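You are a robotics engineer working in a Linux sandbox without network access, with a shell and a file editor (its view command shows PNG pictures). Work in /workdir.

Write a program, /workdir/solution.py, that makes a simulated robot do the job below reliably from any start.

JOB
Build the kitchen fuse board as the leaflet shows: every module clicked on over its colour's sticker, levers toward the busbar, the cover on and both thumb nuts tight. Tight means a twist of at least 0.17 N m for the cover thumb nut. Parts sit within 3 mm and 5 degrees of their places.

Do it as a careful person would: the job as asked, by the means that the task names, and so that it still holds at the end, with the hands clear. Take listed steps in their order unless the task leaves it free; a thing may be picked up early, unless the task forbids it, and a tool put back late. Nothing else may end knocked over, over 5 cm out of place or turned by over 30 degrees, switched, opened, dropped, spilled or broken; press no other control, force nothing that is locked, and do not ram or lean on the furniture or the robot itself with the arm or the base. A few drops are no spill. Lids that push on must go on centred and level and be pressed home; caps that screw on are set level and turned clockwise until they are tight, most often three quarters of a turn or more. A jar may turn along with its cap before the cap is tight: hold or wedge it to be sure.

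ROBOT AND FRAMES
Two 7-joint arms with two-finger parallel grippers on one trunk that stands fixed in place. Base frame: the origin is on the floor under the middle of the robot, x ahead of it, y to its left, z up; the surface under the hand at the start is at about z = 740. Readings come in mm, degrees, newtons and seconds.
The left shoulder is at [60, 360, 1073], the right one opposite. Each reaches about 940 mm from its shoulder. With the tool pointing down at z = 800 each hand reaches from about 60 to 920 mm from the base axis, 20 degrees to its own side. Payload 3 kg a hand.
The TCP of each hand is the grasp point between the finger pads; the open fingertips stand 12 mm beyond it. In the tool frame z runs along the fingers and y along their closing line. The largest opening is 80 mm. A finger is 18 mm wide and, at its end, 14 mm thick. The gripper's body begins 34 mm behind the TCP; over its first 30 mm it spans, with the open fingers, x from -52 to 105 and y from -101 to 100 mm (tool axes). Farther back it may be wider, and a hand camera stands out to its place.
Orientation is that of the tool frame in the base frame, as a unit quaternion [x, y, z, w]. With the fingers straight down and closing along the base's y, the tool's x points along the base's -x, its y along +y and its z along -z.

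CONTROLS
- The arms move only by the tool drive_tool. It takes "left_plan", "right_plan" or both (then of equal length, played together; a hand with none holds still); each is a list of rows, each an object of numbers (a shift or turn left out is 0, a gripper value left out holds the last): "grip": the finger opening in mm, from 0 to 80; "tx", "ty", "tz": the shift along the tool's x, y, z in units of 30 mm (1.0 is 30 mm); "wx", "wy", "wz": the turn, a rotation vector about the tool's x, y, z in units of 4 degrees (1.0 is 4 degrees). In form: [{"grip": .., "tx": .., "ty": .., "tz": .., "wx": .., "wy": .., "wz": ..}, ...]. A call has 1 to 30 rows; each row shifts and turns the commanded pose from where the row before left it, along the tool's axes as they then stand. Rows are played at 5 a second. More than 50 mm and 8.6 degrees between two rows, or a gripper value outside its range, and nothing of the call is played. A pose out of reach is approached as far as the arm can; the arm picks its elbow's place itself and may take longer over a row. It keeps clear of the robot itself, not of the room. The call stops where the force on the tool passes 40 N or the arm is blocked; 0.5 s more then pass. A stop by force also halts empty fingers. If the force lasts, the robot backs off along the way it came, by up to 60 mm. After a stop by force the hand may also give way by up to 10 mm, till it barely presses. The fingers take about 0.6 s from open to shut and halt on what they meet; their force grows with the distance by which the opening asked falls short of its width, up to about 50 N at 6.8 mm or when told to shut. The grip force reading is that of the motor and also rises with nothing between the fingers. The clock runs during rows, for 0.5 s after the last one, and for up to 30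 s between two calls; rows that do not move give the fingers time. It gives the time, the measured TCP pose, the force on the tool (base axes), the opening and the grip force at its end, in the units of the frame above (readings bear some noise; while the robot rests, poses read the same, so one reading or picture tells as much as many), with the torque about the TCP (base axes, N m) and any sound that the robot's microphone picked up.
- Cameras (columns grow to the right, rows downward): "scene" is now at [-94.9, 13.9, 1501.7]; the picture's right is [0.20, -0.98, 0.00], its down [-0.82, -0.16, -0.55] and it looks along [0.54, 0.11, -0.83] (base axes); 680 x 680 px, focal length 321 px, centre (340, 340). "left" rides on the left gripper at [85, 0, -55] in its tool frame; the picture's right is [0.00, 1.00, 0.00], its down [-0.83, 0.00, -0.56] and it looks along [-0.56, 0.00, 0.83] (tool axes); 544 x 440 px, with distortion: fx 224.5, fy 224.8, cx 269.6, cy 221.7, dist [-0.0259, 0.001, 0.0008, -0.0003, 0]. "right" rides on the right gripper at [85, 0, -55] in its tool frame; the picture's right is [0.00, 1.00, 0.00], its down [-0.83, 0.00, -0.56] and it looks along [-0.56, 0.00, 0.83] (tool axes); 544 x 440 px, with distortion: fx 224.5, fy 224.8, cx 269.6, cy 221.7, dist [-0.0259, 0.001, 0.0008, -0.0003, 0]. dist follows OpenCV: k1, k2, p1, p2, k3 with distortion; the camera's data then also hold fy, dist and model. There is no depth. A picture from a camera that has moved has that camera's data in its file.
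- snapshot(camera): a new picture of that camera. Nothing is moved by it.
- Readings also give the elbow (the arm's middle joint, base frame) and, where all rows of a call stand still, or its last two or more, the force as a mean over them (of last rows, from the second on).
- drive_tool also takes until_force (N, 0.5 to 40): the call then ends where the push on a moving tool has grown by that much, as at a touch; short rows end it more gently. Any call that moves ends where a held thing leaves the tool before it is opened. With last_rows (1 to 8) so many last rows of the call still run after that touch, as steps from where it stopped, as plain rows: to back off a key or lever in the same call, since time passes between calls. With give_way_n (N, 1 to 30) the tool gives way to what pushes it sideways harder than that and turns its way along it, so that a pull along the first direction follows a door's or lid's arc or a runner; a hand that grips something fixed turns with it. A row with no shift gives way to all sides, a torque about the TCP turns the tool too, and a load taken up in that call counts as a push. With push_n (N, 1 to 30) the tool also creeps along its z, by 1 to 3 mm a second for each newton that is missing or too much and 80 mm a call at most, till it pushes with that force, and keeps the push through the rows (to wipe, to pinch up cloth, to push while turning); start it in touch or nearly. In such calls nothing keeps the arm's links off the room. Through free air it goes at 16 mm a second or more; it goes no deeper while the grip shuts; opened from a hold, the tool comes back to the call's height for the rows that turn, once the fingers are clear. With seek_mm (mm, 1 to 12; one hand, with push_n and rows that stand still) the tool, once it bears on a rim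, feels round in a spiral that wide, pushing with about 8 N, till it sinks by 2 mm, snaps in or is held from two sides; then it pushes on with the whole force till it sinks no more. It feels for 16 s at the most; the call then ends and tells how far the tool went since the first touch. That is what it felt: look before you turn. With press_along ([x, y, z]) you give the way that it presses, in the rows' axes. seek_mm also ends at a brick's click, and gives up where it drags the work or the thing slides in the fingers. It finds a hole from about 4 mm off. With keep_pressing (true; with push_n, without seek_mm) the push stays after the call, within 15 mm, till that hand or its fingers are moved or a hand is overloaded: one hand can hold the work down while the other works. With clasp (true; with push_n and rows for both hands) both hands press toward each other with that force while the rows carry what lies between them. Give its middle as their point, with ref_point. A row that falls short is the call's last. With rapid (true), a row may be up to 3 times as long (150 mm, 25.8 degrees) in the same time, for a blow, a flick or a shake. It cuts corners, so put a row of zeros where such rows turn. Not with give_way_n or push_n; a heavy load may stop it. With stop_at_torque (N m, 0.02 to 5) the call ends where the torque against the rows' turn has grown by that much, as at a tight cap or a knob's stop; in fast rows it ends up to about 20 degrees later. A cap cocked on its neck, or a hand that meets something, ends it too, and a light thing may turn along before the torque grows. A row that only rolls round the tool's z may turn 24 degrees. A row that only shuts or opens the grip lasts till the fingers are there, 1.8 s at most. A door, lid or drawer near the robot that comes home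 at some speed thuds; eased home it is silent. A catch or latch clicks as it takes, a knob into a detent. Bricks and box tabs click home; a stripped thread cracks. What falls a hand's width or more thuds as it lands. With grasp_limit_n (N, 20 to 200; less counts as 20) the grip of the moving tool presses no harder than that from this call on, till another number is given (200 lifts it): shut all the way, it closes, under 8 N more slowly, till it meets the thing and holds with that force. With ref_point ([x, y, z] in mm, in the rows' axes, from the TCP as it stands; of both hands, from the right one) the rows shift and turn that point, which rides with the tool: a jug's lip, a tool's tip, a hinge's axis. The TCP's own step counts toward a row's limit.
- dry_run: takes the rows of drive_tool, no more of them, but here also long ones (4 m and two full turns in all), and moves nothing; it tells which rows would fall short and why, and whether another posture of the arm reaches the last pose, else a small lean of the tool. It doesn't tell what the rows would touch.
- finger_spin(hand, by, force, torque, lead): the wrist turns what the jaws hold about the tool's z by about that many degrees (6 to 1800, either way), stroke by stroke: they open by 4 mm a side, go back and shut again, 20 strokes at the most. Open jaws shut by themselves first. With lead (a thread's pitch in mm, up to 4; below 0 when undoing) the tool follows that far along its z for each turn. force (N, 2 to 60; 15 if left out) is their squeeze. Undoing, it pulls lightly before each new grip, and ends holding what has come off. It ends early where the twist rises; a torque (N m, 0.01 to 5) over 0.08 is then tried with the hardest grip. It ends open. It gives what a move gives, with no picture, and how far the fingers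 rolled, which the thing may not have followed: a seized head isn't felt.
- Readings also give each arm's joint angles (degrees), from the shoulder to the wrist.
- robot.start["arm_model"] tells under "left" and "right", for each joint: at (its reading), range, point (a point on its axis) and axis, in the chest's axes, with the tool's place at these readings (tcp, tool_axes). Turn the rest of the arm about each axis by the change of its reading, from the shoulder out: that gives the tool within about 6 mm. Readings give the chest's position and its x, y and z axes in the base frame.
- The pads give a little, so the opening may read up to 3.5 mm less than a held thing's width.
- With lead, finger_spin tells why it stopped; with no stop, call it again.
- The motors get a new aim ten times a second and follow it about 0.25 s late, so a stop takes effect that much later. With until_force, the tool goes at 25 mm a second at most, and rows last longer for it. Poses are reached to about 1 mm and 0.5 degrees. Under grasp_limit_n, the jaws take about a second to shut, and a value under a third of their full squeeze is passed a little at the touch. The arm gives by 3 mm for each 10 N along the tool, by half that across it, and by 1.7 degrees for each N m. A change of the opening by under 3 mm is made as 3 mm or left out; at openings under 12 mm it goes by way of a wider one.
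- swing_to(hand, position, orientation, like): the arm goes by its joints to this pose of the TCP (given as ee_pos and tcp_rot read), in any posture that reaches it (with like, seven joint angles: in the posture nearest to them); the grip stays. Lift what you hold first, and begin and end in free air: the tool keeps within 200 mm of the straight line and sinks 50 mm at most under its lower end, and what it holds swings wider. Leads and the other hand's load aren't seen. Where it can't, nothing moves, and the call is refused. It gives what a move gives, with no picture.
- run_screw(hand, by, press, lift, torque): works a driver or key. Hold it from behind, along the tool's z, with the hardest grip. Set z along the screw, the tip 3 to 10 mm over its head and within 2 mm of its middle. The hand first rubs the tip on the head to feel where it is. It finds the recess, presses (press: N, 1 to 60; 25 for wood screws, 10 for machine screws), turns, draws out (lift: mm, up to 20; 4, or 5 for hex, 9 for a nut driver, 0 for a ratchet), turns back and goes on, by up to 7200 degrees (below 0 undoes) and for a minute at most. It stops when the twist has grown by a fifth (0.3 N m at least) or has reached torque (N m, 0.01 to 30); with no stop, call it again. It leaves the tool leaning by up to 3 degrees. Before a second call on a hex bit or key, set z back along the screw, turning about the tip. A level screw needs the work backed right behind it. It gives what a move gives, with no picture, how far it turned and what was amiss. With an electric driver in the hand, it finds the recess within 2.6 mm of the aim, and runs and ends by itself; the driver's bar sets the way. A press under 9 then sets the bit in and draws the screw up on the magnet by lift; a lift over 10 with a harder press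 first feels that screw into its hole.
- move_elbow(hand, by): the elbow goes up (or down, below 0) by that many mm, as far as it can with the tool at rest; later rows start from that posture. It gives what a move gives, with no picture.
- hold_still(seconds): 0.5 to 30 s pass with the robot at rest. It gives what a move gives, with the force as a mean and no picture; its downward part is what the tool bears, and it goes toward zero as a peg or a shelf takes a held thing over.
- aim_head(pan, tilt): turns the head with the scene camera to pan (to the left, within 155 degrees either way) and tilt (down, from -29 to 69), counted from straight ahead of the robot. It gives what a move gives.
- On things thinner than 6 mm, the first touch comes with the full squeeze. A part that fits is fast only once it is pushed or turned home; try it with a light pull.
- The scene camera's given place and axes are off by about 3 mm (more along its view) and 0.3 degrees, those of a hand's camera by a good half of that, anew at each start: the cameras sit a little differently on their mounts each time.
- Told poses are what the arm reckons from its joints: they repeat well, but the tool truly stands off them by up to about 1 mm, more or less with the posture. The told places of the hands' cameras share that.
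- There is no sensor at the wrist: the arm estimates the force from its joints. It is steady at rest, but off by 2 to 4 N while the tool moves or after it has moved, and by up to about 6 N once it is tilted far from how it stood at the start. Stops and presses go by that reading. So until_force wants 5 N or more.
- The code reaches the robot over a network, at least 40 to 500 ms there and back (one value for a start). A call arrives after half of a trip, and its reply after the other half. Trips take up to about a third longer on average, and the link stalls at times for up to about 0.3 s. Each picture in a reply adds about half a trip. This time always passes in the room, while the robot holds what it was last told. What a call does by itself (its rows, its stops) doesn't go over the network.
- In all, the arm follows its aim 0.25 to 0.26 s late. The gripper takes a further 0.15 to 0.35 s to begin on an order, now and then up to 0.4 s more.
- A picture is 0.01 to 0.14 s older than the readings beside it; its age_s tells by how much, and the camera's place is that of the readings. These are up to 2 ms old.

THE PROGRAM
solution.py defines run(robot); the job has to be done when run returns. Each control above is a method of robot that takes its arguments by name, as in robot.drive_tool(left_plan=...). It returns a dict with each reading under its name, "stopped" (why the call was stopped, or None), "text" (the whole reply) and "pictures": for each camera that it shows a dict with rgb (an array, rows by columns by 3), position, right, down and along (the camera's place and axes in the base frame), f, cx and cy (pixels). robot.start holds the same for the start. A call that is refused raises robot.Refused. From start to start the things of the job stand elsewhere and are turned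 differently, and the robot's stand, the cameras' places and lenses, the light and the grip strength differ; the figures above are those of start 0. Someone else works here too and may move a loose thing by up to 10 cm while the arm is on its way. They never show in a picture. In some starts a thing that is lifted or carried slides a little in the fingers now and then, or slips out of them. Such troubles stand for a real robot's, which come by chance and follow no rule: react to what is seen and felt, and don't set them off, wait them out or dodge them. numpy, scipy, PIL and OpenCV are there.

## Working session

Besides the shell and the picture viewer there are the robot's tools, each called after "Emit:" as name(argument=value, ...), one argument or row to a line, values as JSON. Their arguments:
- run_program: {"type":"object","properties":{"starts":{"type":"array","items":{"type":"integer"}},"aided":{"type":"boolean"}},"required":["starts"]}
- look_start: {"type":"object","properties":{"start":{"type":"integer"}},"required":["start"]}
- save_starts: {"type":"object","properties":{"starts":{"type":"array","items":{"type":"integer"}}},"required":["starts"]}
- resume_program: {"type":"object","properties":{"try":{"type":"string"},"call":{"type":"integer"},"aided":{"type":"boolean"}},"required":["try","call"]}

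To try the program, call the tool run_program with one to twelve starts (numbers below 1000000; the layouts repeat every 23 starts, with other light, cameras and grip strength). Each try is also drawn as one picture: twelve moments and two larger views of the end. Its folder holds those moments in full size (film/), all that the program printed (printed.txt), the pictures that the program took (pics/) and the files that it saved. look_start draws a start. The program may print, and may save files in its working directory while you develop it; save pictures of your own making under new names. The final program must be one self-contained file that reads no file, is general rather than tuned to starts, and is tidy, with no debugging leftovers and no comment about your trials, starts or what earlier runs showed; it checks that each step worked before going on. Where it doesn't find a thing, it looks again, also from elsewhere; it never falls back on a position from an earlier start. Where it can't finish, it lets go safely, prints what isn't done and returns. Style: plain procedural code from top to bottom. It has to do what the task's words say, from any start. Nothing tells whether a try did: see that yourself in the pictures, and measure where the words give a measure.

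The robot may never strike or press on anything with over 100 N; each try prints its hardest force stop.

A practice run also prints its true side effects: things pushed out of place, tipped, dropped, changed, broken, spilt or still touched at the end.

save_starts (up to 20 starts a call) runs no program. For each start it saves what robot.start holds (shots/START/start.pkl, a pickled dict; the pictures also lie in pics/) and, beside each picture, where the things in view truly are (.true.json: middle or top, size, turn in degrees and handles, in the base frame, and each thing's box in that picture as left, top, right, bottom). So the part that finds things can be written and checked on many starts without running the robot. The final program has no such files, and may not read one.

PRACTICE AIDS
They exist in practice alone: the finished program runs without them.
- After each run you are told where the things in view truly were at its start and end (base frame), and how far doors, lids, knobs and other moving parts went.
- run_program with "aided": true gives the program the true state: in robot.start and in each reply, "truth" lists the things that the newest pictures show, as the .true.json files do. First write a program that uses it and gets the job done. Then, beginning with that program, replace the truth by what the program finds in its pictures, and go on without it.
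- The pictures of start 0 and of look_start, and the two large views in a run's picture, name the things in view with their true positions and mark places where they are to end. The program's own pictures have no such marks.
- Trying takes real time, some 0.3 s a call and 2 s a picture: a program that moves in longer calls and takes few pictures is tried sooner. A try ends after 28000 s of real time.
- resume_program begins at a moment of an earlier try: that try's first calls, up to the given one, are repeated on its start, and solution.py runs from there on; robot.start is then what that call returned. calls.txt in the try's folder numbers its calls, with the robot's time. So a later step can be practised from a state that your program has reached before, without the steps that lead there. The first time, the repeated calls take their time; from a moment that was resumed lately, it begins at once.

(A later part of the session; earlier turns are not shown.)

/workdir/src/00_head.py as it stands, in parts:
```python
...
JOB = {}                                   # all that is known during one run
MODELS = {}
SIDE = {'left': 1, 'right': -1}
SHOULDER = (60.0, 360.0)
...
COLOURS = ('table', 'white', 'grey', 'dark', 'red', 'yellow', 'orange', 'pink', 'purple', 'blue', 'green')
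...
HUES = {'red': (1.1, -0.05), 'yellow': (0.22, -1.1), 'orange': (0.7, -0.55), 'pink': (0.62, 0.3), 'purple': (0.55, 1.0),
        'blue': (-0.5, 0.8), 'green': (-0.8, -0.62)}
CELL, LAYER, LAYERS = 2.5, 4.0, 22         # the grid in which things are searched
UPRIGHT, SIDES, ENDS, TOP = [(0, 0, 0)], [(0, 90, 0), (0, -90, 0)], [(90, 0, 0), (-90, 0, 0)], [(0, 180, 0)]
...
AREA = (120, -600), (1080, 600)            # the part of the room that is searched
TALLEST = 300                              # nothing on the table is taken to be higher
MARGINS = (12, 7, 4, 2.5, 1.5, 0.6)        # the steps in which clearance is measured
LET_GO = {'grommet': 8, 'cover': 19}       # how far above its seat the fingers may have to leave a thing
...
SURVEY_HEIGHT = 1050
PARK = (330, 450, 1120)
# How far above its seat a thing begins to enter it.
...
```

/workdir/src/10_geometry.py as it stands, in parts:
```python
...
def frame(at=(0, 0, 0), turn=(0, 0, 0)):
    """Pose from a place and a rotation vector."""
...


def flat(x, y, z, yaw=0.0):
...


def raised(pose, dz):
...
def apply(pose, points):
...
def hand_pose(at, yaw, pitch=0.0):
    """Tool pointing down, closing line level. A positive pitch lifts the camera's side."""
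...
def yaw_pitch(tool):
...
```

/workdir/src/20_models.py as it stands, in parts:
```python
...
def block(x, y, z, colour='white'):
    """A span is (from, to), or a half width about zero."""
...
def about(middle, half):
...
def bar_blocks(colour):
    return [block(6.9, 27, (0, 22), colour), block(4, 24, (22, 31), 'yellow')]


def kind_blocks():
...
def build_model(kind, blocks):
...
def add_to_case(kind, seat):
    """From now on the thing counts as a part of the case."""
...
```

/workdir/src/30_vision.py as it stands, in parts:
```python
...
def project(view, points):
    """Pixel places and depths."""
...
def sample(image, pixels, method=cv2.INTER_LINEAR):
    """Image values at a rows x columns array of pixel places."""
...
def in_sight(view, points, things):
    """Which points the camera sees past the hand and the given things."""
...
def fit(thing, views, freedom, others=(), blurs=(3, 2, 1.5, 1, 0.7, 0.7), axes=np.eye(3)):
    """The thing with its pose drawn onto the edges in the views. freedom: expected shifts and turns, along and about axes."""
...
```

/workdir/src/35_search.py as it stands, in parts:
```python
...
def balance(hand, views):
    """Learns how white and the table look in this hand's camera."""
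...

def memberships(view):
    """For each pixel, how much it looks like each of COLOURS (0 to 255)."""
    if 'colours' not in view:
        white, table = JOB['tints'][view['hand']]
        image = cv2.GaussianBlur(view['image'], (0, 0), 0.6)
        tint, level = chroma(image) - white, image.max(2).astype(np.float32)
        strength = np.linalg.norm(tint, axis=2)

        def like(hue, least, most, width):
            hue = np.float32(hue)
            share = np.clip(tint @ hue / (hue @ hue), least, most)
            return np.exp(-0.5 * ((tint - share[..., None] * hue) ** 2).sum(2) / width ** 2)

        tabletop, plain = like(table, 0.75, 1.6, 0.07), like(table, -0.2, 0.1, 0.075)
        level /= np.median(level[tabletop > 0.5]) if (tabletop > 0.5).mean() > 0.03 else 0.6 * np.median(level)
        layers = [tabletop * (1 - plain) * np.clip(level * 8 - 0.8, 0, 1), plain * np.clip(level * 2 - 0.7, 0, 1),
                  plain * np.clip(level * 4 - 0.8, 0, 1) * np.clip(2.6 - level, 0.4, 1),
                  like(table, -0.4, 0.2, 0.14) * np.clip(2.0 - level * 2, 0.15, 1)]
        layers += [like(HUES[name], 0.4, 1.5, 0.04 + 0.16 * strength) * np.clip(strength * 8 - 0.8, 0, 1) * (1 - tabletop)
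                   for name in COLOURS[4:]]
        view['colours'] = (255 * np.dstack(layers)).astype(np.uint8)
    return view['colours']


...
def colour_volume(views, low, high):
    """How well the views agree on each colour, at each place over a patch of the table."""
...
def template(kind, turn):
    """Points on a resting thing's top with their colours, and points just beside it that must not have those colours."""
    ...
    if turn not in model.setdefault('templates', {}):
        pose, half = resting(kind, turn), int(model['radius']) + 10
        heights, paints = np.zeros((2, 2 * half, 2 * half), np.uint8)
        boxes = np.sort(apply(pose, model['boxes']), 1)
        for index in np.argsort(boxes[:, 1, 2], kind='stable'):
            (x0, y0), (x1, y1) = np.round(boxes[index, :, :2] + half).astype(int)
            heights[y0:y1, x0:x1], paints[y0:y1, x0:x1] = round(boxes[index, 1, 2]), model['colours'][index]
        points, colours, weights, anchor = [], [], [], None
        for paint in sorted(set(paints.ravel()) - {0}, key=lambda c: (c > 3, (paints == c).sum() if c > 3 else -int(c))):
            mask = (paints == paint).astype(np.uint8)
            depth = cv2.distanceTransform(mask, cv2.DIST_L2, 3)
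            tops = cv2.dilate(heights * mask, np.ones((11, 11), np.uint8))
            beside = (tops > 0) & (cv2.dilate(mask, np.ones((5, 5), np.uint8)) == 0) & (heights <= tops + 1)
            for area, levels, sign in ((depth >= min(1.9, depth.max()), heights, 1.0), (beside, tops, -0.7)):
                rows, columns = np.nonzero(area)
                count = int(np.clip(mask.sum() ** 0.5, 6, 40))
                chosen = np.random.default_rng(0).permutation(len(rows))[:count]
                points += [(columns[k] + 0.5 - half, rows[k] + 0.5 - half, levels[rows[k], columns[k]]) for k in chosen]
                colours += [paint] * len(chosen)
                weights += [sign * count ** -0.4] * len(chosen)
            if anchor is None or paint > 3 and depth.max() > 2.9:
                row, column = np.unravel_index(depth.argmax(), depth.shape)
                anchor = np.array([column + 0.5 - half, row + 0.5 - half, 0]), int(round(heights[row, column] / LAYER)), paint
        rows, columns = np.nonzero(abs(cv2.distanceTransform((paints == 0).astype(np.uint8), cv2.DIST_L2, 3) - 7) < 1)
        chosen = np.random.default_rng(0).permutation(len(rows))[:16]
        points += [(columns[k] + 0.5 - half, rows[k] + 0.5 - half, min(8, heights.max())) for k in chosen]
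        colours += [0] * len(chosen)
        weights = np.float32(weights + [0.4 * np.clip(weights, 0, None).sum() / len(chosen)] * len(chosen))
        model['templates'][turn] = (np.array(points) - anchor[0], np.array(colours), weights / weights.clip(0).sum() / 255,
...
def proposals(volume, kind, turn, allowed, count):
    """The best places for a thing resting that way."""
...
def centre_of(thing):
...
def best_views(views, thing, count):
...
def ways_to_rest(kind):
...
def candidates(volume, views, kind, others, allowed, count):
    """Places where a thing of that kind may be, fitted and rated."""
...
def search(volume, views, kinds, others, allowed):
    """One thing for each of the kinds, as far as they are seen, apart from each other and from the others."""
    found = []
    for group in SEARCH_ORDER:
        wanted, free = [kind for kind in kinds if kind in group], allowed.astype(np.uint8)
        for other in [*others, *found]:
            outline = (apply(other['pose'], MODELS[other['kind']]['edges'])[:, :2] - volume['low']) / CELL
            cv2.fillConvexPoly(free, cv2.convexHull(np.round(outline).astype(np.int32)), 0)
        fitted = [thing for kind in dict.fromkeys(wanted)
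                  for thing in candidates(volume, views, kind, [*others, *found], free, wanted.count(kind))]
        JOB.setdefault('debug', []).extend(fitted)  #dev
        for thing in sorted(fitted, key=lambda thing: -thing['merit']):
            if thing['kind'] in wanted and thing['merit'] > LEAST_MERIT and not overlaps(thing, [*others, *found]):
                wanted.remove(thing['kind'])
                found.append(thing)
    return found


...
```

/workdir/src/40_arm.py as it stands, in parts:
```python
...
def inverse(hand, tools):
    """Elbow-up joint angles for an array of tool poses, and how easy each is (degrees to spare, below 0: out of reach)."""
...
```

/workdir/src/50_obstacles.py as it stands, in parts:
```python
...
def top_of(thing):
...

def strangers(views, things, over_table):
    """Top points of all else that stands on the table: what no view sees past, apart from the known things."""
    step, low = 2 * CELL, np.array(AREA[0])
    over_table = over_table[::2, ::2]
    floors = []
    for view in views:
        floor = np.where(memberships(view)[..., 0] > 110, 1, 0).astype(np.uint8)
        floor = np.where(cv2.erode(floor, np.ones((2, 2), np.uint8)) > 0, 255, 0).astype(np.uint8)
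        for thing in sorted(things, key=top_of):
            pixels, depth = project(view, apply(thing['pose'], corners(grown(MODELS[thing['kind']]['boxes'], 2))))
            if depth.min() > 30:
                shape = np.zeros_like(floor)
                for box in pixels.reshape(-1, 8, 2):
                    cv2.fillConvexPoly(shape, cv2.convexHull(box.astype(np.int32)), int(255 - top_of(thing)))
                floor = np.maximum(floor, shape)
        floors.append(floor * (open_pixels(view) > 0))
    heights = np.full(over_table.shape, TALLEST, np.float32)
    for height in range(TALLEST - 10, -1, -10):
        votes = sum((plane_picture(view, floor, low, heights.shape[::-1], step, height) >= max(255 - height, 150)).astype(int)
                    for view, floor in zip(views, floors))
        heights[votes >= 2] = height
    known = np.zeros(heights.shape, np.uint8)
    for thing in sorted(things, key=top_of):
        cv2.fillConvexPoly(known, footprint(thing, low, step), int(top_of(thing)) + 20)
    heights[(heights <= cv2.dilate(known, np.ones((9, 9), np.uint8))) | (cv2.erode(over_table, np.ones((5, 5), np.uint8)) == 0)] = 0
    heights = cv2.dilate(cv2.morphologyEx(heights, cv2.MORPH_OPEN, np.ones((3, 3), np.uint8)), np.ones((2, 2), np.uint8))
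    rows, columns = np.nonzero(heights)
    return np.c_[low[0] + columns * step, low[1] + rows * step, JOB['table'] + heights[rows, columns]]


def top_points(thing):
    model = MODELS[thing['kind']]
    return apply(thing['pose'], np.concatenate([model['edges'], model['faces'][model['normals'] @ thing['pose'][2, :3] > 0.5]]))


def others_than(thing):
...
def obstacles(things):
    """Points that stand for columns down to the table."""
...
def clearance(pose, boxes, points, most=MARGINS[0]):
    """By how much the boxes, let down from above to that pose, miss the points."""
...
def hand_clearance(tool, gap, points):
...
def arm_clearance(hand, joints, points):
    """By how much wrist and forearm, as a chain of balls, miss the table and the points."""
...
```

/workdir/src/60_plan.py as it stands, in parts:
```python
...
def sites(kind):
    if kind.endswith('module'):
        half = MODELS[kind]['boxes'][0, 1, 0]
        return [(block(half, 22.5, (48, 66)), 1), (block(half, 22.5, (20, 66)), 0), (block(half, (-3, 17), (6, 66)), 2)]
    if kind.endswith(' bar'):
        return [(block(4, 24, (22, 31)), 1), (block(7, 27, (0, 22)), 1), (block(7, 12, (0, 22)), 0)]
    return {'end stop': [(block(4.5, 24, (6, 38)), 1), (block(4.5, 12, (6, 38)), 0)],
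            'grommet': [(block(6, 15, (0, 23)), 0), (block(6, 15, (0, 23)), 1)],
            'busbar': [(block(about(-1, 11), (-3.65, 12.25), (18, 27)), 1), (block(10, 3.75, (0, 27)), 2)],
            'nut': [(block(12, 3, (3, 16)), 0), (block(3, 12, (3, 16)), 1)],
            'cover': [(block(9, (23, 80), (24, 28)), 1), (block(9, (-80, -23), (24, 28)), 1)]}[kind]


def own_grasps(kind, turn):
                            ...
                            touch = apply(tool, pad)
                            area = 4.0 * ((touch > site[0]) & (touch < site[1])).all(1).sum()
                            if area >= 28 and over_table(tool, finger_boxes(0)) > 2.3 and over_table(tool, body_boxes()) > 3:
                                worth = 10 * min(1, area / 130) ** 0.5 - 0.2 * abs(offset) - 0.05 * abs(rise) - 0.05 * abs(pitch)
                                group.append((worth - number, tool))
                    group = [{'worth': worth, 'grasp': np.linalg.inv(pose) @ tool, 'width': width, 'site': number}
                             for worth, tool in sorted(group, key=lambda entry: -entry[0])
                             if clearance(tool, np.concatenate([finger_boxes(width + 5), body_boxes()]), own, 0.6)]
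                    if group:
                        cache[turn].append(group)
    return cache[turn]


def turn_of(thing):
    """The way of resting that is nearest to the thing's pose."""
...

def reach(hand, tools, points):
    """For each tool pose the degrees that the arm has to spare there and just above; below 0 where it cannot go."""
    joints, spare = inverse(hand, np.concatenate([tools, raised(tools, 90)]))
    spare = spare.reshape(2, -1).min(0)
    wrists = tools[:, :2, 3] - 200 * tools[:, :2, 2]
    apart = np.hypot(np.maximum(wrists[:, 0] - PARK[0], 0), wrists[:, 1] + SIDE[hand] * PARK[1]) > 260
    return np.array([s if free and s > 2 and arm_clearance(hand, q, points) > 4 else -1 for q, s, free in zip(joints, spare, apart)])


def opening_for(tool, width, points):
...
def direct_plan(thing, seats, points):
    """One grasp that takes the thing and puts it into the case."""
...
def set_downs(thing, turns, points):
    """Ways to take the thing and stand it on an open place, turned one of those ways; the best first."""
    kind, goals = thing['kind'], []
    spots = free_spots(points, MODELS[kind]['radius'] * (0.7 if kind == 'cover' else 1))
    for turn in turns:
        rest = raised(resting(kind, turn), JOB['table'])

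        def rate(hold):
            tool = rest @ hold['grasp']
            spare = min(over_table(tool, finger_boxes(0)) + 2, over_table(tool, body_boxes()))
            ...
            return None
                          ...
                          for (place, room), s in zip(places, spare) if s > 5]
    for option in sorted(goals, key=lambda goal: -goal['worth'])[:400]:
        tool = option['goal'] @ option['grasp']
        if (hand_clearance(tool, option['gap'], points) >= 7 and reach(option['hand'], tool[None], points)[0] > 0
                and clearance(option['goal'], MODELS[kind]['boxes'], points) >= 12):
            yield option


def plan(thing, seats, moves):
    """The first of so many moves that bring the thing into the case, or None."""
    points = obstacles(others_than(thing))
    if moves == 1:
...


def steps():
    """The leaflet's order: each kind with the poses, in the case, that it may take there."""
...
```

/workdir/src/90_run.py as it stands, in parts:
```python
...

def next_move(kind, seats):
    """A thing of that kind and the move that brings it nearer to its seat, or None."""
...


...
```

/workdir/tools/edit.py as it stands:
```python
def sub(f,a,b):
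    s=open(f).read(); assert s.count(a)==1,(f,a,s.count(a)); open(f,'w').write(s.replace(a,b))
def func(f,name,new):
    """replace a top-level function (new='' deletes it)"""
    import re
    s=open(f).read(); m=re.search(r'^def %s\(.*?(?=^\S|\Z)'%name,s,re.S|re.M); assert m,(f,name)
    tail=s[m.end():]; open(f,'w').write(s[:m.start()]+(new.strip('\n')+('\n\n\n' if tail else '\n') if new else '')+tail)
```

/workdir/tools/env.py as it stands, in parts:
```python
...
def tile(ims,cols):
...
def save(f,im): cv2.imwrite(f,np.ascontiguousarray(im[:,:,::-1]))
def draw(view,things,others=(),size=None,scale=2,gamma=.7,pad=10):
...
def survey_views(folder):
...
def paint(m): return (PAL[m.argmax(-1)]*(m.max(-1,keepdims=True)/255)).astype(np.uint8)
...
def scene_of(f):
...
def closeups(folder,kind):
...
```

View /workdir/view/a.png

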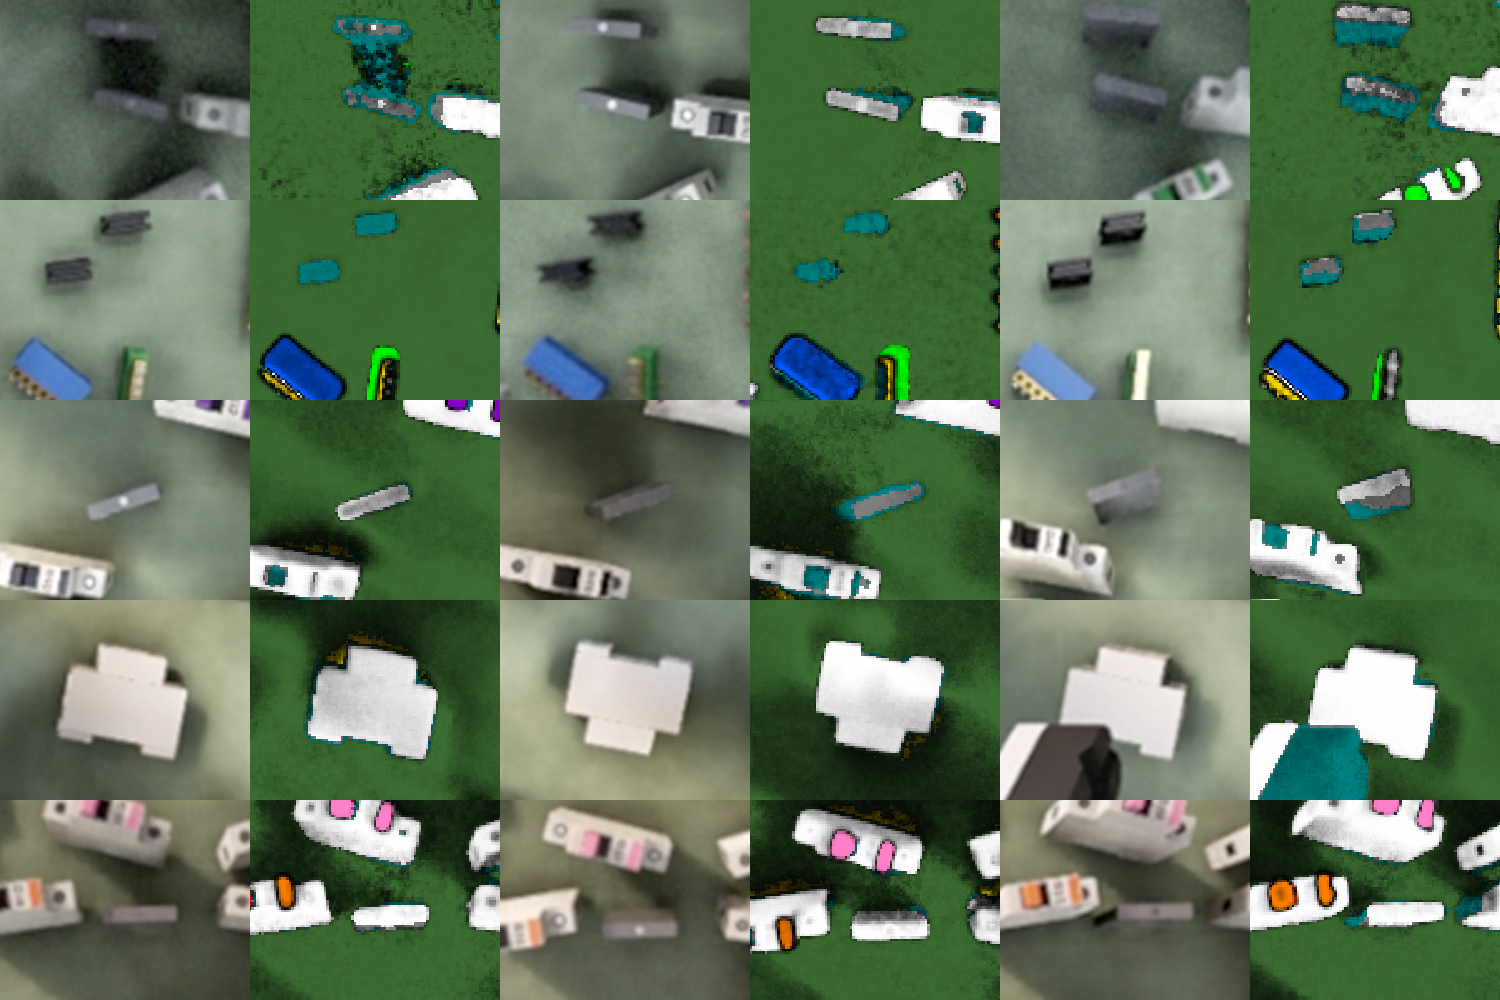

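```bash
cd /workdir && python - <<'E'
exec(open('/workdir/tools/env.py').read())
ims=[]
for s in (23,25,28,30,34):
    f=glob.glob('runs/01[04]_start%d'%s)[0]; V,C=survey_views(f); scene_of(f)
    S=JOB['strangers']; S=S[(S[:,0]<900)&(S[:,1]<-100)&(S[:,2]>790)]
    x0=(S[:,0].min()+S[:,0].max())/2; y0=np.percentile(S[:,1],99.5)
    G=[cv2.GaussianBlur(v['image'].astype(np.float32).mean(2),(0,0),1.5) for v in V]
    u,w=np.meshgrid(np.arange(-180,181,6.),np.arange(20,260,6.)); L=np.stack([u,0*u,w],-1).reshape(-1,3)
    best=[]
    for yaw in range(-8,9,2):
      for dy in range(-30,21,4):
        for lean in range(8,40,3):
            P=apply(flat(x0,y0+dy,740,yaw)@frame(turn=(lean,0,0)),L); A=[];M=[]
            for v,g in zip(V,G):
                if v['hand']=='left' and v['camera'][1,3]<200 or v['hand']=='right' and v['camera'][1,3]>-200:
                    px=project(v,P)[0]; ok=(px>3).all(1)&(px<[540,280]).all(1); a=sample(g,px.reshape(*u.shape,2)); a=(a-cv2.blur(a,(7,7))).ravel(); A.append(np.clip(a,-25,25)*ok); M.append(ok)
            A=np.array(A); best.append((((A.sum(0)**2).sum()-(A**2).sum())/((A**2)*(np.sum(M,0)-1)).sum(),yaw,dy,lean))
    best.sort(reverse=True); print(s,round(x0),round(y0),np.round(best[:3],2).tolist())
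    _,yaw,dy,lean=best[0]; u2,w2=np.meshgrid(np.arange(250,-251,-1.3),np.arange(340,-30,-1.3))
    P=apply(flat(x0,y0+dy,740,yaw)@frame(turn=(lean,0,0)),np.stack([u2,0*u2,w2],-1).reshape(-1,3))
    v=V[6]; v=max(V,key=lambda v:in_sight(v,P[::97],[]).mean()*(v['camera'][1,3]>-200)); ims.append(sample(v['image'],project(v,P)[0].reshape(*u2.shape,2)))
save('view/a.png',tile(ims,3))
E
```

```text
23 610 -165 [[0.91, -2.0, 2.0, 29.0], [0.91, -2.0, 6.0, 32.0], [0.87, -4.0, 2.0, 29.0]]
25 570 -320 [[0.93, 0.0, 2.0, 35.0], [0.92, 0.0, -2.0, 32.0], [0.91, 0.0, 2.0, 32.0]]
28 550 -180 [[0.91, 0.0, 10.0, 29.0], [0.9, -2.0, 6.0, 29.0], [0.89, -2.0, 14.0, 32.0]]
30 578 -350 [[0.97, 0.0, -18.0, 29.0], [0.96, -2.0, -22.0, 29.0], [0.96, -2.0, -14.0, 32.0]]
34 532 -265 [[0.95, 0.0, 2.0, 29.0], [0.95, 2.0, 6.0, 29.0], [0.94, 0.0, 6.0, 32.0]]
```

View /workdir/view/a.png

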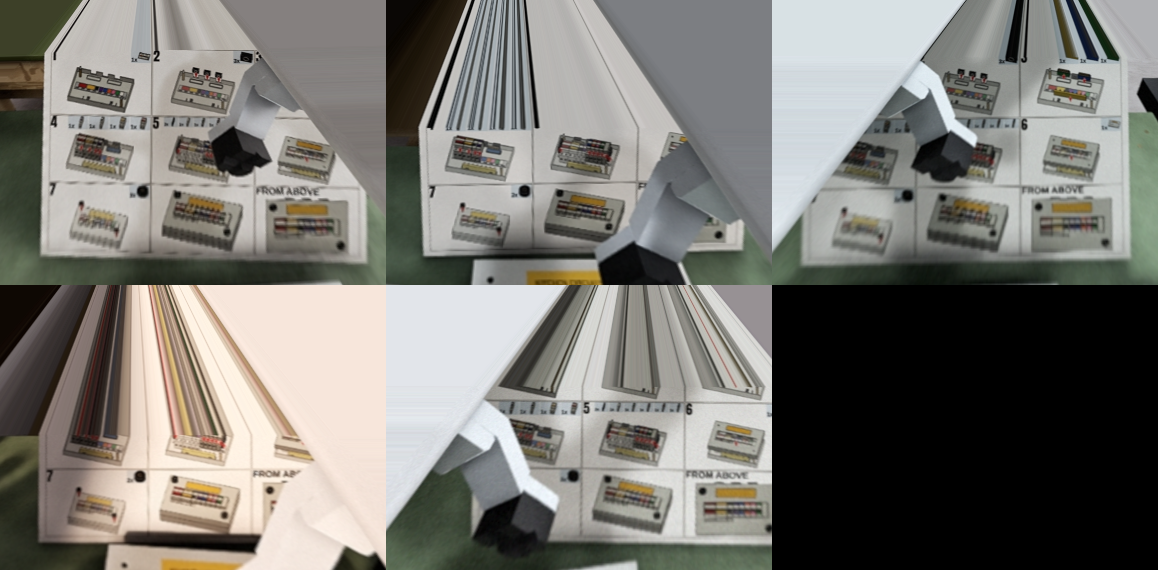

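```bash
cd /workdir && python - <<'E'
exec(open('tools/edit.py').read())
sub('src/35_search.py',"""        def like(hue, least, most, width):
            hue = np.float32(hue)
            share = np.clip(tint @ hue / (hue @ hue), least, most)
            return np.exp(-0.5 * ((tint - share[..., None] * hue) ** 2).sum(2) / width ** 2)

        tabletop, plain = like(table, 0.75, 1.6, 0.07), like(table, -0.2, 0.1, 0.075)
""","""        tabletop, plain = like(tint, table, (0.75, 1.6), 0.065, 0.6), like(tint, table, (-0.2, 0.1), 0.07, 0.5)
""")
sub('src/35_search.py',"like(table, -0.4, 0.2, 0.14) *","like(tint, table, (-0.4, 0.2), 0.14) *")
sub('src/35_search.py',"like(HUES[name], 0.4, 1.5, 0.04 + 0.16 * strength)","like(tint, HUES[name], (0.4, 1.5), 0.04 + 0.16 * strength)")
sub('src/35_search.py',"def memberships(view):",'''def like(tints, hue, shares, width, leeway=0.0):
    """How near the tints are to some share of the hue. With leeway, warmer or cooler light matters less."""
    squeeze = np.float32(np.eye(2) - leeway * np.outer(WARMTH, WARMTH))
    tints, hue = tints @ squeeze, np.float32(hue) @ squeeze
    share = np.clip(tints @ hue / (hue @ hue), *shares)
    return np.exp(-0.5 * ((tints - share[..., None] * hue) ** 2).sum(2) / width ** 2)


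def memberships(view):''')
sub('src/00_head.py',"CELL, LAYER","WARMTH = (0.72, -0.69)                     # the way in which sunlight shifts them\nCELL, LAYER")
sub('src/35_search.py',"""        for other in [*others, *found]:
            outline""","""        if 'case' not in group:
            free &= 1 - cv2.morphologyEx((volume['values'][0, :, :, 0] < 50).astype(np.uint8), cv2.MORPH_OPEN, np.ones((50, 50), np.uint8))
        free[:, max(0, int((FARTHEST - volume['low'][0]) / CELL)):] = 0
        for other in [*others, *found]:
            outline""")
sub('src/00_head.py',"TALLEST = 300 ","FARTHEST = 990                             # no hand gets at a thing that is farther ahead\nTALLEST = 300 ")
sub('src/50_obstacles.py',"""    rows, columns = np.nonzero(heights)
    return np.c_[low[0] + columns * step, low[1] + rows * step, JOB['table'] + heights[rows, columns]]
""","""    rows, columns = np.nonzero(heights)
    points = np.c_[low[0] + columns * step, low[1] + rows * step, heights[rows, columns]]
    labels = cv2.connectedComponents((heights > 0).astype(np.uint8))[1][rows, columns]
    leaflet = labels == np.bincount(labels, points[:, 2], 1).argmax()
    if leaflet.sum() * step ** 2 > 40000:
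        points[leaflet, 2] = np.minimum(points[leaflet, 2], 20 + LEAFLET_SLOPE * behind_foot(points[leaflet, :2]))
    return points + [0, 0, JOB['table']]
""")
sub('src/50_obstacles.py',"def strangers(views",'''def behind_foot(points):
    """How far the points of the leaflet's footprint lie behind its foot, the long side toward the middle of the table."""
    turns = np.radians(np.arange(360))
    ways = np.c_[np.cos(turns), np.sin(turns)]
    depths = points @ ways[ways @ (points.mean(0) - [550, 0]) > 0].T
    depths -= depths.min(0)
    return depths[:, depths.mean(0).argmin()]


def strangers(views''')
sub('src/00_head.py',"MARGINS =","LEAFLET_SLOPE = 1.8                        # the leaflet leans back, which the views from above cannot tell\nMARGINS =")
E
export OMP_NUM_THREADS=1; ls -d runs/010_* runs/014_* | xargs -P2 -n7 python tools/tsearch.py | sort -s -k1,1n
```

```text
23 missing [] time 16.1 min merit 0.17
24     yellow module  [ 259. -139.  757.] m 0.68 c 0.82 s 0.55 merit 0.37 alt 0.85 err 0.7 lying
24 missing [] time 14.6 min merit 0.15
25 missing ['earth bar'] time 15.0 min merit 0.17
26 missing [] time 15.4 min merit 0.21
27 missing [] time 16.1 min merit 0.19
28 missing [] time 15.9 min merit 0.20
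29 missing [] time 14.7 min merit 0.15
30 missing [] time 15.5 min merit 0.19
31 missing [] time 15.0 min merit 0.19
32 missing [] time 14.9 min merit 0.20
33 missing [] time 16.7 min merit 0.19
34 missing [] time 14.5 min merit 0.18
35 missing [] time 14.4 min merit 0.16
37 missing [] time 15.3 min merit 0.18
```

```bash
cd /workdir && python - <<'E'
exec(open('/workdir/tools/env.py').read())
f='runs/014_start25'; V,C=survey_views(f); scene_of(f)
for h in SIDE: balance(h,V)
vol=colour_volume(V,(220,-120),(420,80)); al=np.ones(vol['values'].shape[1:3],np.uint8)
for turn in ways_to_rest('earth bar'):
    print(template('earth bar',turn)[4]); print([(centre_of(t).round(0),round(t['match'],2)) for t in proposals(vol,'earth bar',turn,al,3)])
for t in candidates(vol,V,'earth bar',JOB['things'],al,1): print(centre_of(t),turn_of(t),t['match'],t['colour'],t['sharpness'],t['merit'])
P=np.array([[322,-25,755.]]); V=[v for v in V if in_sight(v,P,[])[0]]; V.sort(key=lambda v:np.linalg.norm(v['camera'][:3,3]-P[0])); ims=[]
for v in V[:6]:
    u=project(v,P)[0][0]; M=np.array([[4,0,125-4*u[0]],[0,4,100-4*u[1]]])
    ims+= [cv2.warpAffine((255*(v['image']/255)**.8).astype(np.uint8),M,(250,200),flags=cv2.INTER_CUBIC),cv2.warpAffine(paint(memberships(v)),M,(250,200),flags=0)]
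save('view/a.png',tile(ims,6))
E
```

```text
(8, np.uint8(5))
[(array([242.,  58., 756.]), 0.36), (array([343.,  48., 756.]), 0.35), (array([224.,  57., 756.]), 0.33)]
(4, np.uint8(10))
[(array([391., -29., 747.]), 0.4), (array([391., -35., 747.]), 0.4), (array([393., -29., 747.]), 0.4)]
[392.64 -28.02 754.66] (0, 0, 0) 0.32479363679885864 0.28157856907089696 0.2814596220425879 0.045166813653352546
[391.22 -28.76 746.9 ] (0, 90, 0) 0.40423229336738586 0.15768504788422988 0.1945366052911336 0.01950326627537766
[392.58 -35.82 747.27] (0, 90, 0) 0.40063250064849854 0.19237731392621096 0.20576985040480875 0.025055823860002647
[392.56 -29.82 746.62] (0, 90, 0) 0.39938411116600037 0.21649183000547756 0.24461014510487147 0.033466582695210224
```

View /workdir/view/a.png

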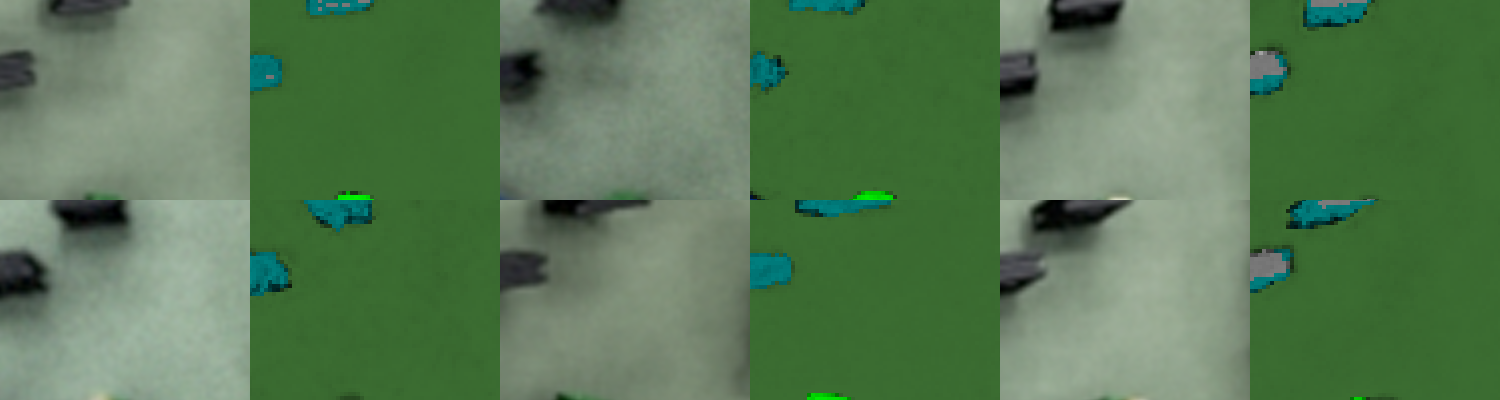

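```bash
cd /workdir && python - <<'E'
exec(open('/workdir/tools/env.py').read())
f='runs/014_start25'; V,C=survey_views(f); scene_of(f)
for h in SIDE: balance(h,V)
vol=colour_volume(V,(320,-100),(460,40)); al=np.ones(vol['values'].shape[1:3],np.uint8)
t=candidates(vol,V,'earth bar',JOB['things'],al,1)[0]
ims=[]
for v in best_views(V,t,6):
    u=project(v,centre_of(t)[None])[0][0]; M=np.array([[4,0,125-4*u[0]],[0,4,110-4*u[1]]])
    a=cv2.warpAffine((255*(v['image']/255)**.8).astype(np.uint8),M,(250,220),flags=cv2.INTER_CUBIC)
    P=apply(t['pose'],MODELS[t['kind']]['edges']); b=a.copy()
    for q in project(v,P[in_sight(v,P,[t])])[0]*4+M[:,2]: cv2.circle(b,(int(q[0]*16),int(q[1]*16)),10,(255,0,0),-1,cv2.LINE_AA,4)
    ims+= [a,b,cv2.warpAffine(paint(memberships(v)),M,(250,220),flags=0)]
save('view/a.png',tile(ims,6))
E
```

```text
(no output)
```

View /workdir/view/a.png

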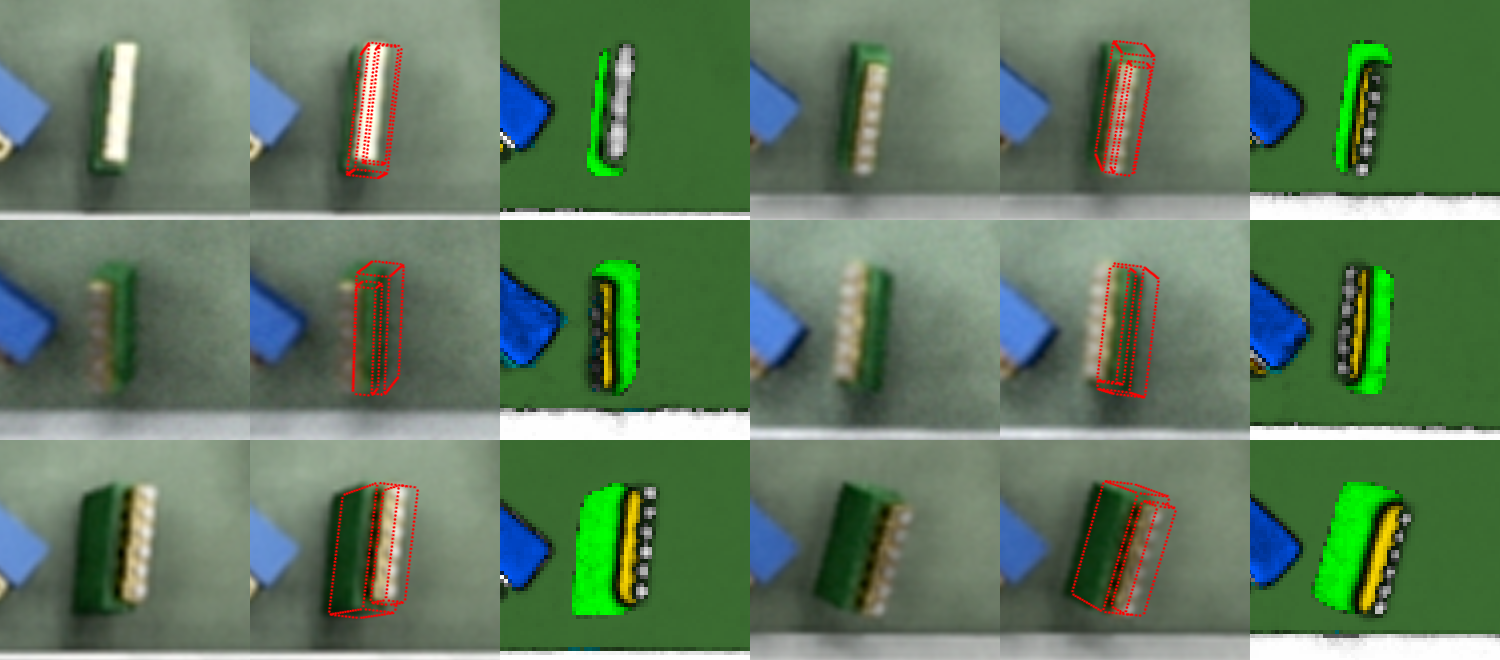

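```bash
cd /workdir && python - <<'E'
exec(open('/workdir/tools/env.py').read())
ims=[]
for run in ('runs/013_start46','runs/013_start30'):
  for k in ('earth bar','neutral bar'):
    S=closeups(run,k)
    if not S: continue
    t=fit(S[0]['thing'],[s['view'] for s in S],np.array([2,2,.3,.1,.1,3.]))
    for s in S[:2]: ims.append(draw(s['view'],[t],size=380))
save('view/a.png',tile(ims,4))
E
```

```text
(no output)
```

View /workdir/view/a.png

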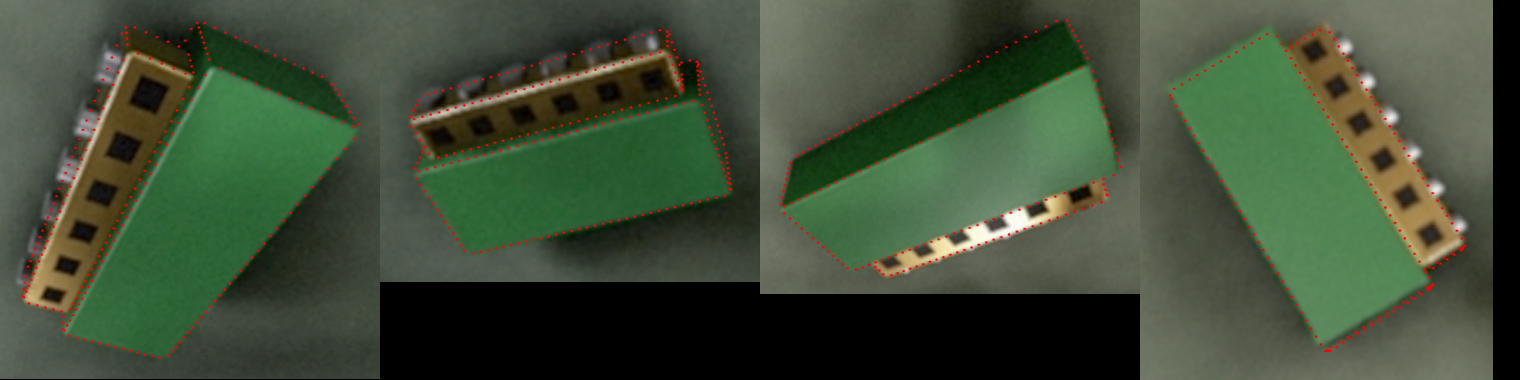

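```bash
cd /workdir && python - <<'E'
exec(open('tools/edit.py').read())
sub('src/20_models.py',"block(4, 24, (22, 31), 'yellow')]","block(4, 24, (22, 31), 'yellow'),\n            *(block(2, about(y, 2), (31, 32.8), 'grey') for y in range(-20, 21, 8))]")
sub('src/35_search.py',"depth.max() > 2.9","depth.max() > 1.8")
sub('src/35_search.py',"key=lambda c: (c > 3, (paints == c).sum() if c > 3 else -int(c))","key=lambda c: (c > 3, (paints == c).sum() if c > 3 else -int(c))")
exec(open('/workdir/tools/env.py').read())
for k in MODELS:
    print(k,[(template(k,t)[4][0],COLOURS[template(k,t)[4][1]]) for t in ways_to_rest(k)],end='; ')
f='runs/014_start25'; V,C=survey_views(f); scene_of(f)
for h in SIDE: balance(h,V)
vol=colour_volume(V,(320,-100),(460,40)); al=np.ones(vol['values'].shape[1:3],np.uint8)
print()
for t in candidates(vol,V,'earth bar',JOB['things'],al,1): print(centre_of(t),turn_of(t),t['match'],t['colour'],t['sharpness'],t['merit'])
E
```

```text
red module [(18, 'red'), (8, 'red'), (8, 'red')]; yellow module [(18, 'yellow'), (8, 'yellow'), (8, 'yellow')]; dark module [(18, 'dark'), (4, 'dark'), (4, 'dark')]; purple module [(18, 'purple'), (4, 'purple'), (4, 'purple')]; blue module [(18, 'blue'), (4, 'blue'), (4, 'blue')]; orange module [(18, 'orange'), (4, 'orange'), (4, 'orange')]; pink module [(18, 'pink'), (4, 'pink'), (4, 'pink')]; green module [(18, 'green'), (4, 'green'), (4, 'green')]; white module [(12, 'white'), (4, 'white')]; case [(3, 'yellow')]; cover [(7, 'yellow')]; grommet [(6, 'dark'), (3, 'dark')]; busbar [(7, 'yellow'), (2, 'yellow'), (4, 'yellow')]; earth bar [(6, 'green'), (4, 'green')]; neutral bar [(6, 'blue'), (4, 'blue')]; end stop [(10, 'grey'), (2, 'grey')]; nut [(4, 'dark')]; 
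[392.55 -33.28 756.59] (0, 0, 0) 0.34351879358291626 0.43652826830248564 0.4249868649934213 0.10873344077574061
[376.7  -30.89 756.21] (0, 0, 0) 0.31016629934310913 0.2037935156176421 0.19089527196937275 0.021666204481270625
[370.39 -34.59 756.53] (0, 0, 0) 0.30650442838668823 0.08170989562252176 0.14822903701677614 0.006705425160701016
[392.3  -29.8  745.86] (0, 90, 0) 0.4052962064743042 0.18918094343121233 0.2549918405227515 0.030710715870419385
[391.9  -30.95 746.77] (0, 90, 0) 0.3729894161224365 0.13237946079033025 0.21704979075052164 0.017548024558628812
[391.77 -30.55 746.96] (0, 90, 0) 0.3484534025192261 0.13147033616277 0.17843848804957138 0.013848051274529722
```

```bash
cd /workdir && python - <<'E'
exec(open('tools/edit.py').read())
sub('src/00_head.py',"PARK = (330, 450, 1120)","PARK = (380, 460, 1330)")
func('src/60_plan.py','reach','''def reach(hand, tools, points):
    """For each tool pose the degrees that the arm has to spare there and just above; below 0 where it cannot go."""
    joints, spare = inverse(hand, np.concatenate([tools, raised(tools, 90)]))
    spare = spare.reshape(2, -1).min(0)
    wrists = tools[:, :2, 3] - 300 * tools[:, :2, 2]
    apart = np.hypot(wrists[:, 0] - SHOULDER[0], wrists[:, 1] + SIDE[hand] * SHOULDER[1]) > 190
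    apart &= SIDE[hand] * wrists[:, 1] > -SHOULDER[1] - 0.5 * (wrists[:, 0] - 300)
    return np.array([s if free and s > 2 and arm_clearance(hand, q, points) > 4 else -1 for q, s, free in zip(joints, spare, apart)])
''')
sub('src/60_plan.py',"""                    if group:
                        cache[turn].append(group)
""","""                    for spin in (0, 30, 60, 90, 120, 150) if kind == 'nut' and turn in UPRIGHT else (0,):
                        cache[turn] += [[dict(hold, grasp=flat(0, 0, 0, spin) @ hold['grasp']) for hold in group]] if group else []
""")
sub('src/60_plan.py',"""'nut': [(block(12, 3, (3, 16)), 0), (block(3, 12, (3, 16)), 1)],""","""'nut': [(block(12, 3, (3, 16)), 0)],""")
func('src/60_plan.py','plan','''def plan(thing, seats, moves, points):
    """The first of so many moves that bring the thing into the case, or None."""
    if moves == 1:
        return direct_plan(thing, seats, points)
    turns = UPRIGHT if moves == 2 else [turn for turn in SIDES + ENDS if turn == turn_of(thing) or turn_of(thing) not in SIDES]
    for _, option in zip(range(12), set_downs(thing, turns, points)):
        if plan(dict(thing, pose=option['goal']), seats, moves - 1, points):
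            return option
    return None


def shortest_plan(things, seats, without=()):
    """One of the things and the first move of its shortest way into the case, or None."""
    for moves in (1, 2, 3):
        options = [(thing, plan(thing, seats, moves, obstacles(others_than(thing, *without)))) for thing in things]
        options = [entry for entry in options if entry[1]]
        if options:
            return max(options, key=lambda entry: entry[1]['worth'])
    return None


def clearing_plan(thing, seats):
    """A part that keeps the hand from the thing or its seat, and the move that stands it aside, or None."""
    places = np.array([centre_of(thing)[:2], (JOB['case']['pose'] @ seats[0])[:2, 3]])

    def distance(other):
        return np.linalg.norm(top_points(other)[:, None, :2] - places, axis=2).min()
    near = sorted((other for other in others_than(thing, JOB['case']) if distance(other) < 120), key=lambda other: distance(other) - top_of(other))
    count = next((count for count in range(1, len(near) + 1) if shortest_plan([thing], seats, near[:count])), 0)
    for other in near[:count][::-1]:
        for option in set_downs(other, dict.fromkeys(UPRIGHT + [turn_of(other)]), obstacles(others_than(other))):
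            if distance(dict(other, pose=option['goal'])) > 130:
                return other, option
    return None


def next_move(kind, seats):
    """A thing and a move that helps to get one of that kind into its seat, or None."""
    things = [thing for thing in JOB['things'] if thing['kind'] == kind]
    return shortest_plan(things, seats) or next(filter(None, (clearing_plan(thing, seats) for thing in things)), None)
''')
func('src/90_run.py','next_move','')
func('src/50_obstacles.py','others_than','''def others_than(*things):
    return [other for other in JOB['things'] if all(other['number'] != thing['number'] for thing in things)]
''')
sub('src/60_plan.py',"""    for option in sorted(goals, key=lambda goal: -goal['worth'])[:400]:
        tool = option['goal'] @ option['grasp']
        if (hand_clearance(tool, option['gap'], points) >= 7 and reach(option['hand'], tool[None], points)[0] > 0
                and clearance(option['goal'], MODELS[kind]['boxes'], points) >= 12):
            yield option
""","""    offered = []
    for option in sorted(goals, key=lambda goal: -goal['worth'])[:600]:
        tool, place = option['goal'] @ option['grasp'], option['goal']
        if (not any(np.linalg.norm(place[:3, 3] - other[:3, 3]) < 90 and np.trace(place[:3, :3].T @ other[:3, :3]) > 2.5 for other in offered)
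                and hand_clearance(tool, option['gap'], points) >= 7 and clearance(place, MODELS[kind]['boxes'], points) >= 12
                and reach(option['hand'], tool[None], points)[0] > 0):
            offered.append(place)
            yield option
""")
E
cat > tools/tplan.py <<'E'
exec(open('/workdir/tools/env.py').read())
for f in sys.argv[2:]:
    scene_of(f); T0=time.time(); s=f.split('start')[1]; total=0; low=[]
    build_model('case',kind_blocks()['case'])
    for kind,seats in steps():
        out=[]; t0=time.time()
        for k in range(8):
            c=next_move(kind,seats)
            if not c: out.append('NO PLAN'); th=next((t for t in JOB['things'] if t['kind']==kind),None); break
            th,o=c; total+=1
            JOB['hand']=o['hand']; a=yaw_pitch(th['pose']@o['grasp']); b=yaw_pitch(o['goal']@o['grasp'])
            out.append(('' if th['kind']==kind else 'CLEAR '+th['kind']+' ')+'%s s%d %s y%d p%d>y%d p%d g%d w%.0f'%(o['hand'][0],o['site'],o['grasp'][:3,3].round(0).astype(int),*np.round(a),*np.round(b),o['gap']-o['width'],o['worth'])+('' if 'seat' in o else ' @%d,%d'%tuple(o['goal'][:2,3])))
            th['pose']=o['goal']
            if 'seat' in o: break
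        if th: JOB['things']=others_than(th)
        add_to_case(kind,seats[0])
        if sys.argv[1]=='v' or len(out)>3 or 'NO PLAN' in out: print(s,' %-13s %.1fs'%(kind,time.time()-t0),' | '.join(out))
        elif 'CLEAR' in ''.join(out): low.append(kind)
    print(s,'total',round(time.time()-T0),'moves',total,'clearing for',low)
E
export OMP_NUM_THREADS=1; python - <<'E'
exec(open('/workdir/tools/env.py').read())
for h in SIDE: print(inverse(h,hand_pose((PARK[0],SIDE[h]*PARK[1],PARK[2]),0)[None]))
E
ls -d runs/010_* runs/014_* | xargs -P2 -n7 python tools/tsearch.py | sort -s -k1,1n | grep -v 'missing \[\]'; ls -d runs/010_* runs/014_* | xargs -P2 -n7 python tools/tplan.py q 2>&1 | sort -s -k1,1n | cut -c1-300
```

```text
(array([[-17.37, -34.76,   0.  , 113.23,   0.  , 101.53, -17.37]]), array([54.77]))
(array([[-17.35, -34.78,   0.  , 113.25,   0.  , 101.52, -17.34]]), array([54.75]))
24     yellow module  [ 259. -139.  757.] m 0.68 c 0.82 s 0.55 merit 0.37 alt 0.85 err 0.7 lying
25     earth bar      [393. -33. 757.] m 0.34 c 0.44 s 0.42 merit 0.11 alt 0.28 n/a
23 total 57 moves 29 clearing for []
24 total 55 moves 29 clearing for []
25 total 38 moves 28 clearing for []
26 total 53 moves 30 clearing for []
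27  cover         3.3s NO PLAN
27 total 56 moves 24 clearing for []
28  purple module 8.3s NO PLAN
28 total 38 moves 27 clearing for []
29  purple module 4.2s NO PLAN
29 total 44 moves 28 clearing for []
30  end stop      4.2s NO PLAN
30 total 56 moves 28 clearing for []
31 total 44 moves 29 clearing for []
32  purple module 6.2s NO PLAN
32 total 56 moves 25 clearing for []
33  end stop      6.6s NO PLAN
33 total 37 moves 29 clearing for []
34  purple module 8.8s NO PLAN
34 total 45 moves 25 clearing for []
35 total 44 moves 25 clearing for []
37  purple module 6.0s NO PLAN
37 total 78 moves 26 clearing for ['grommet']
```

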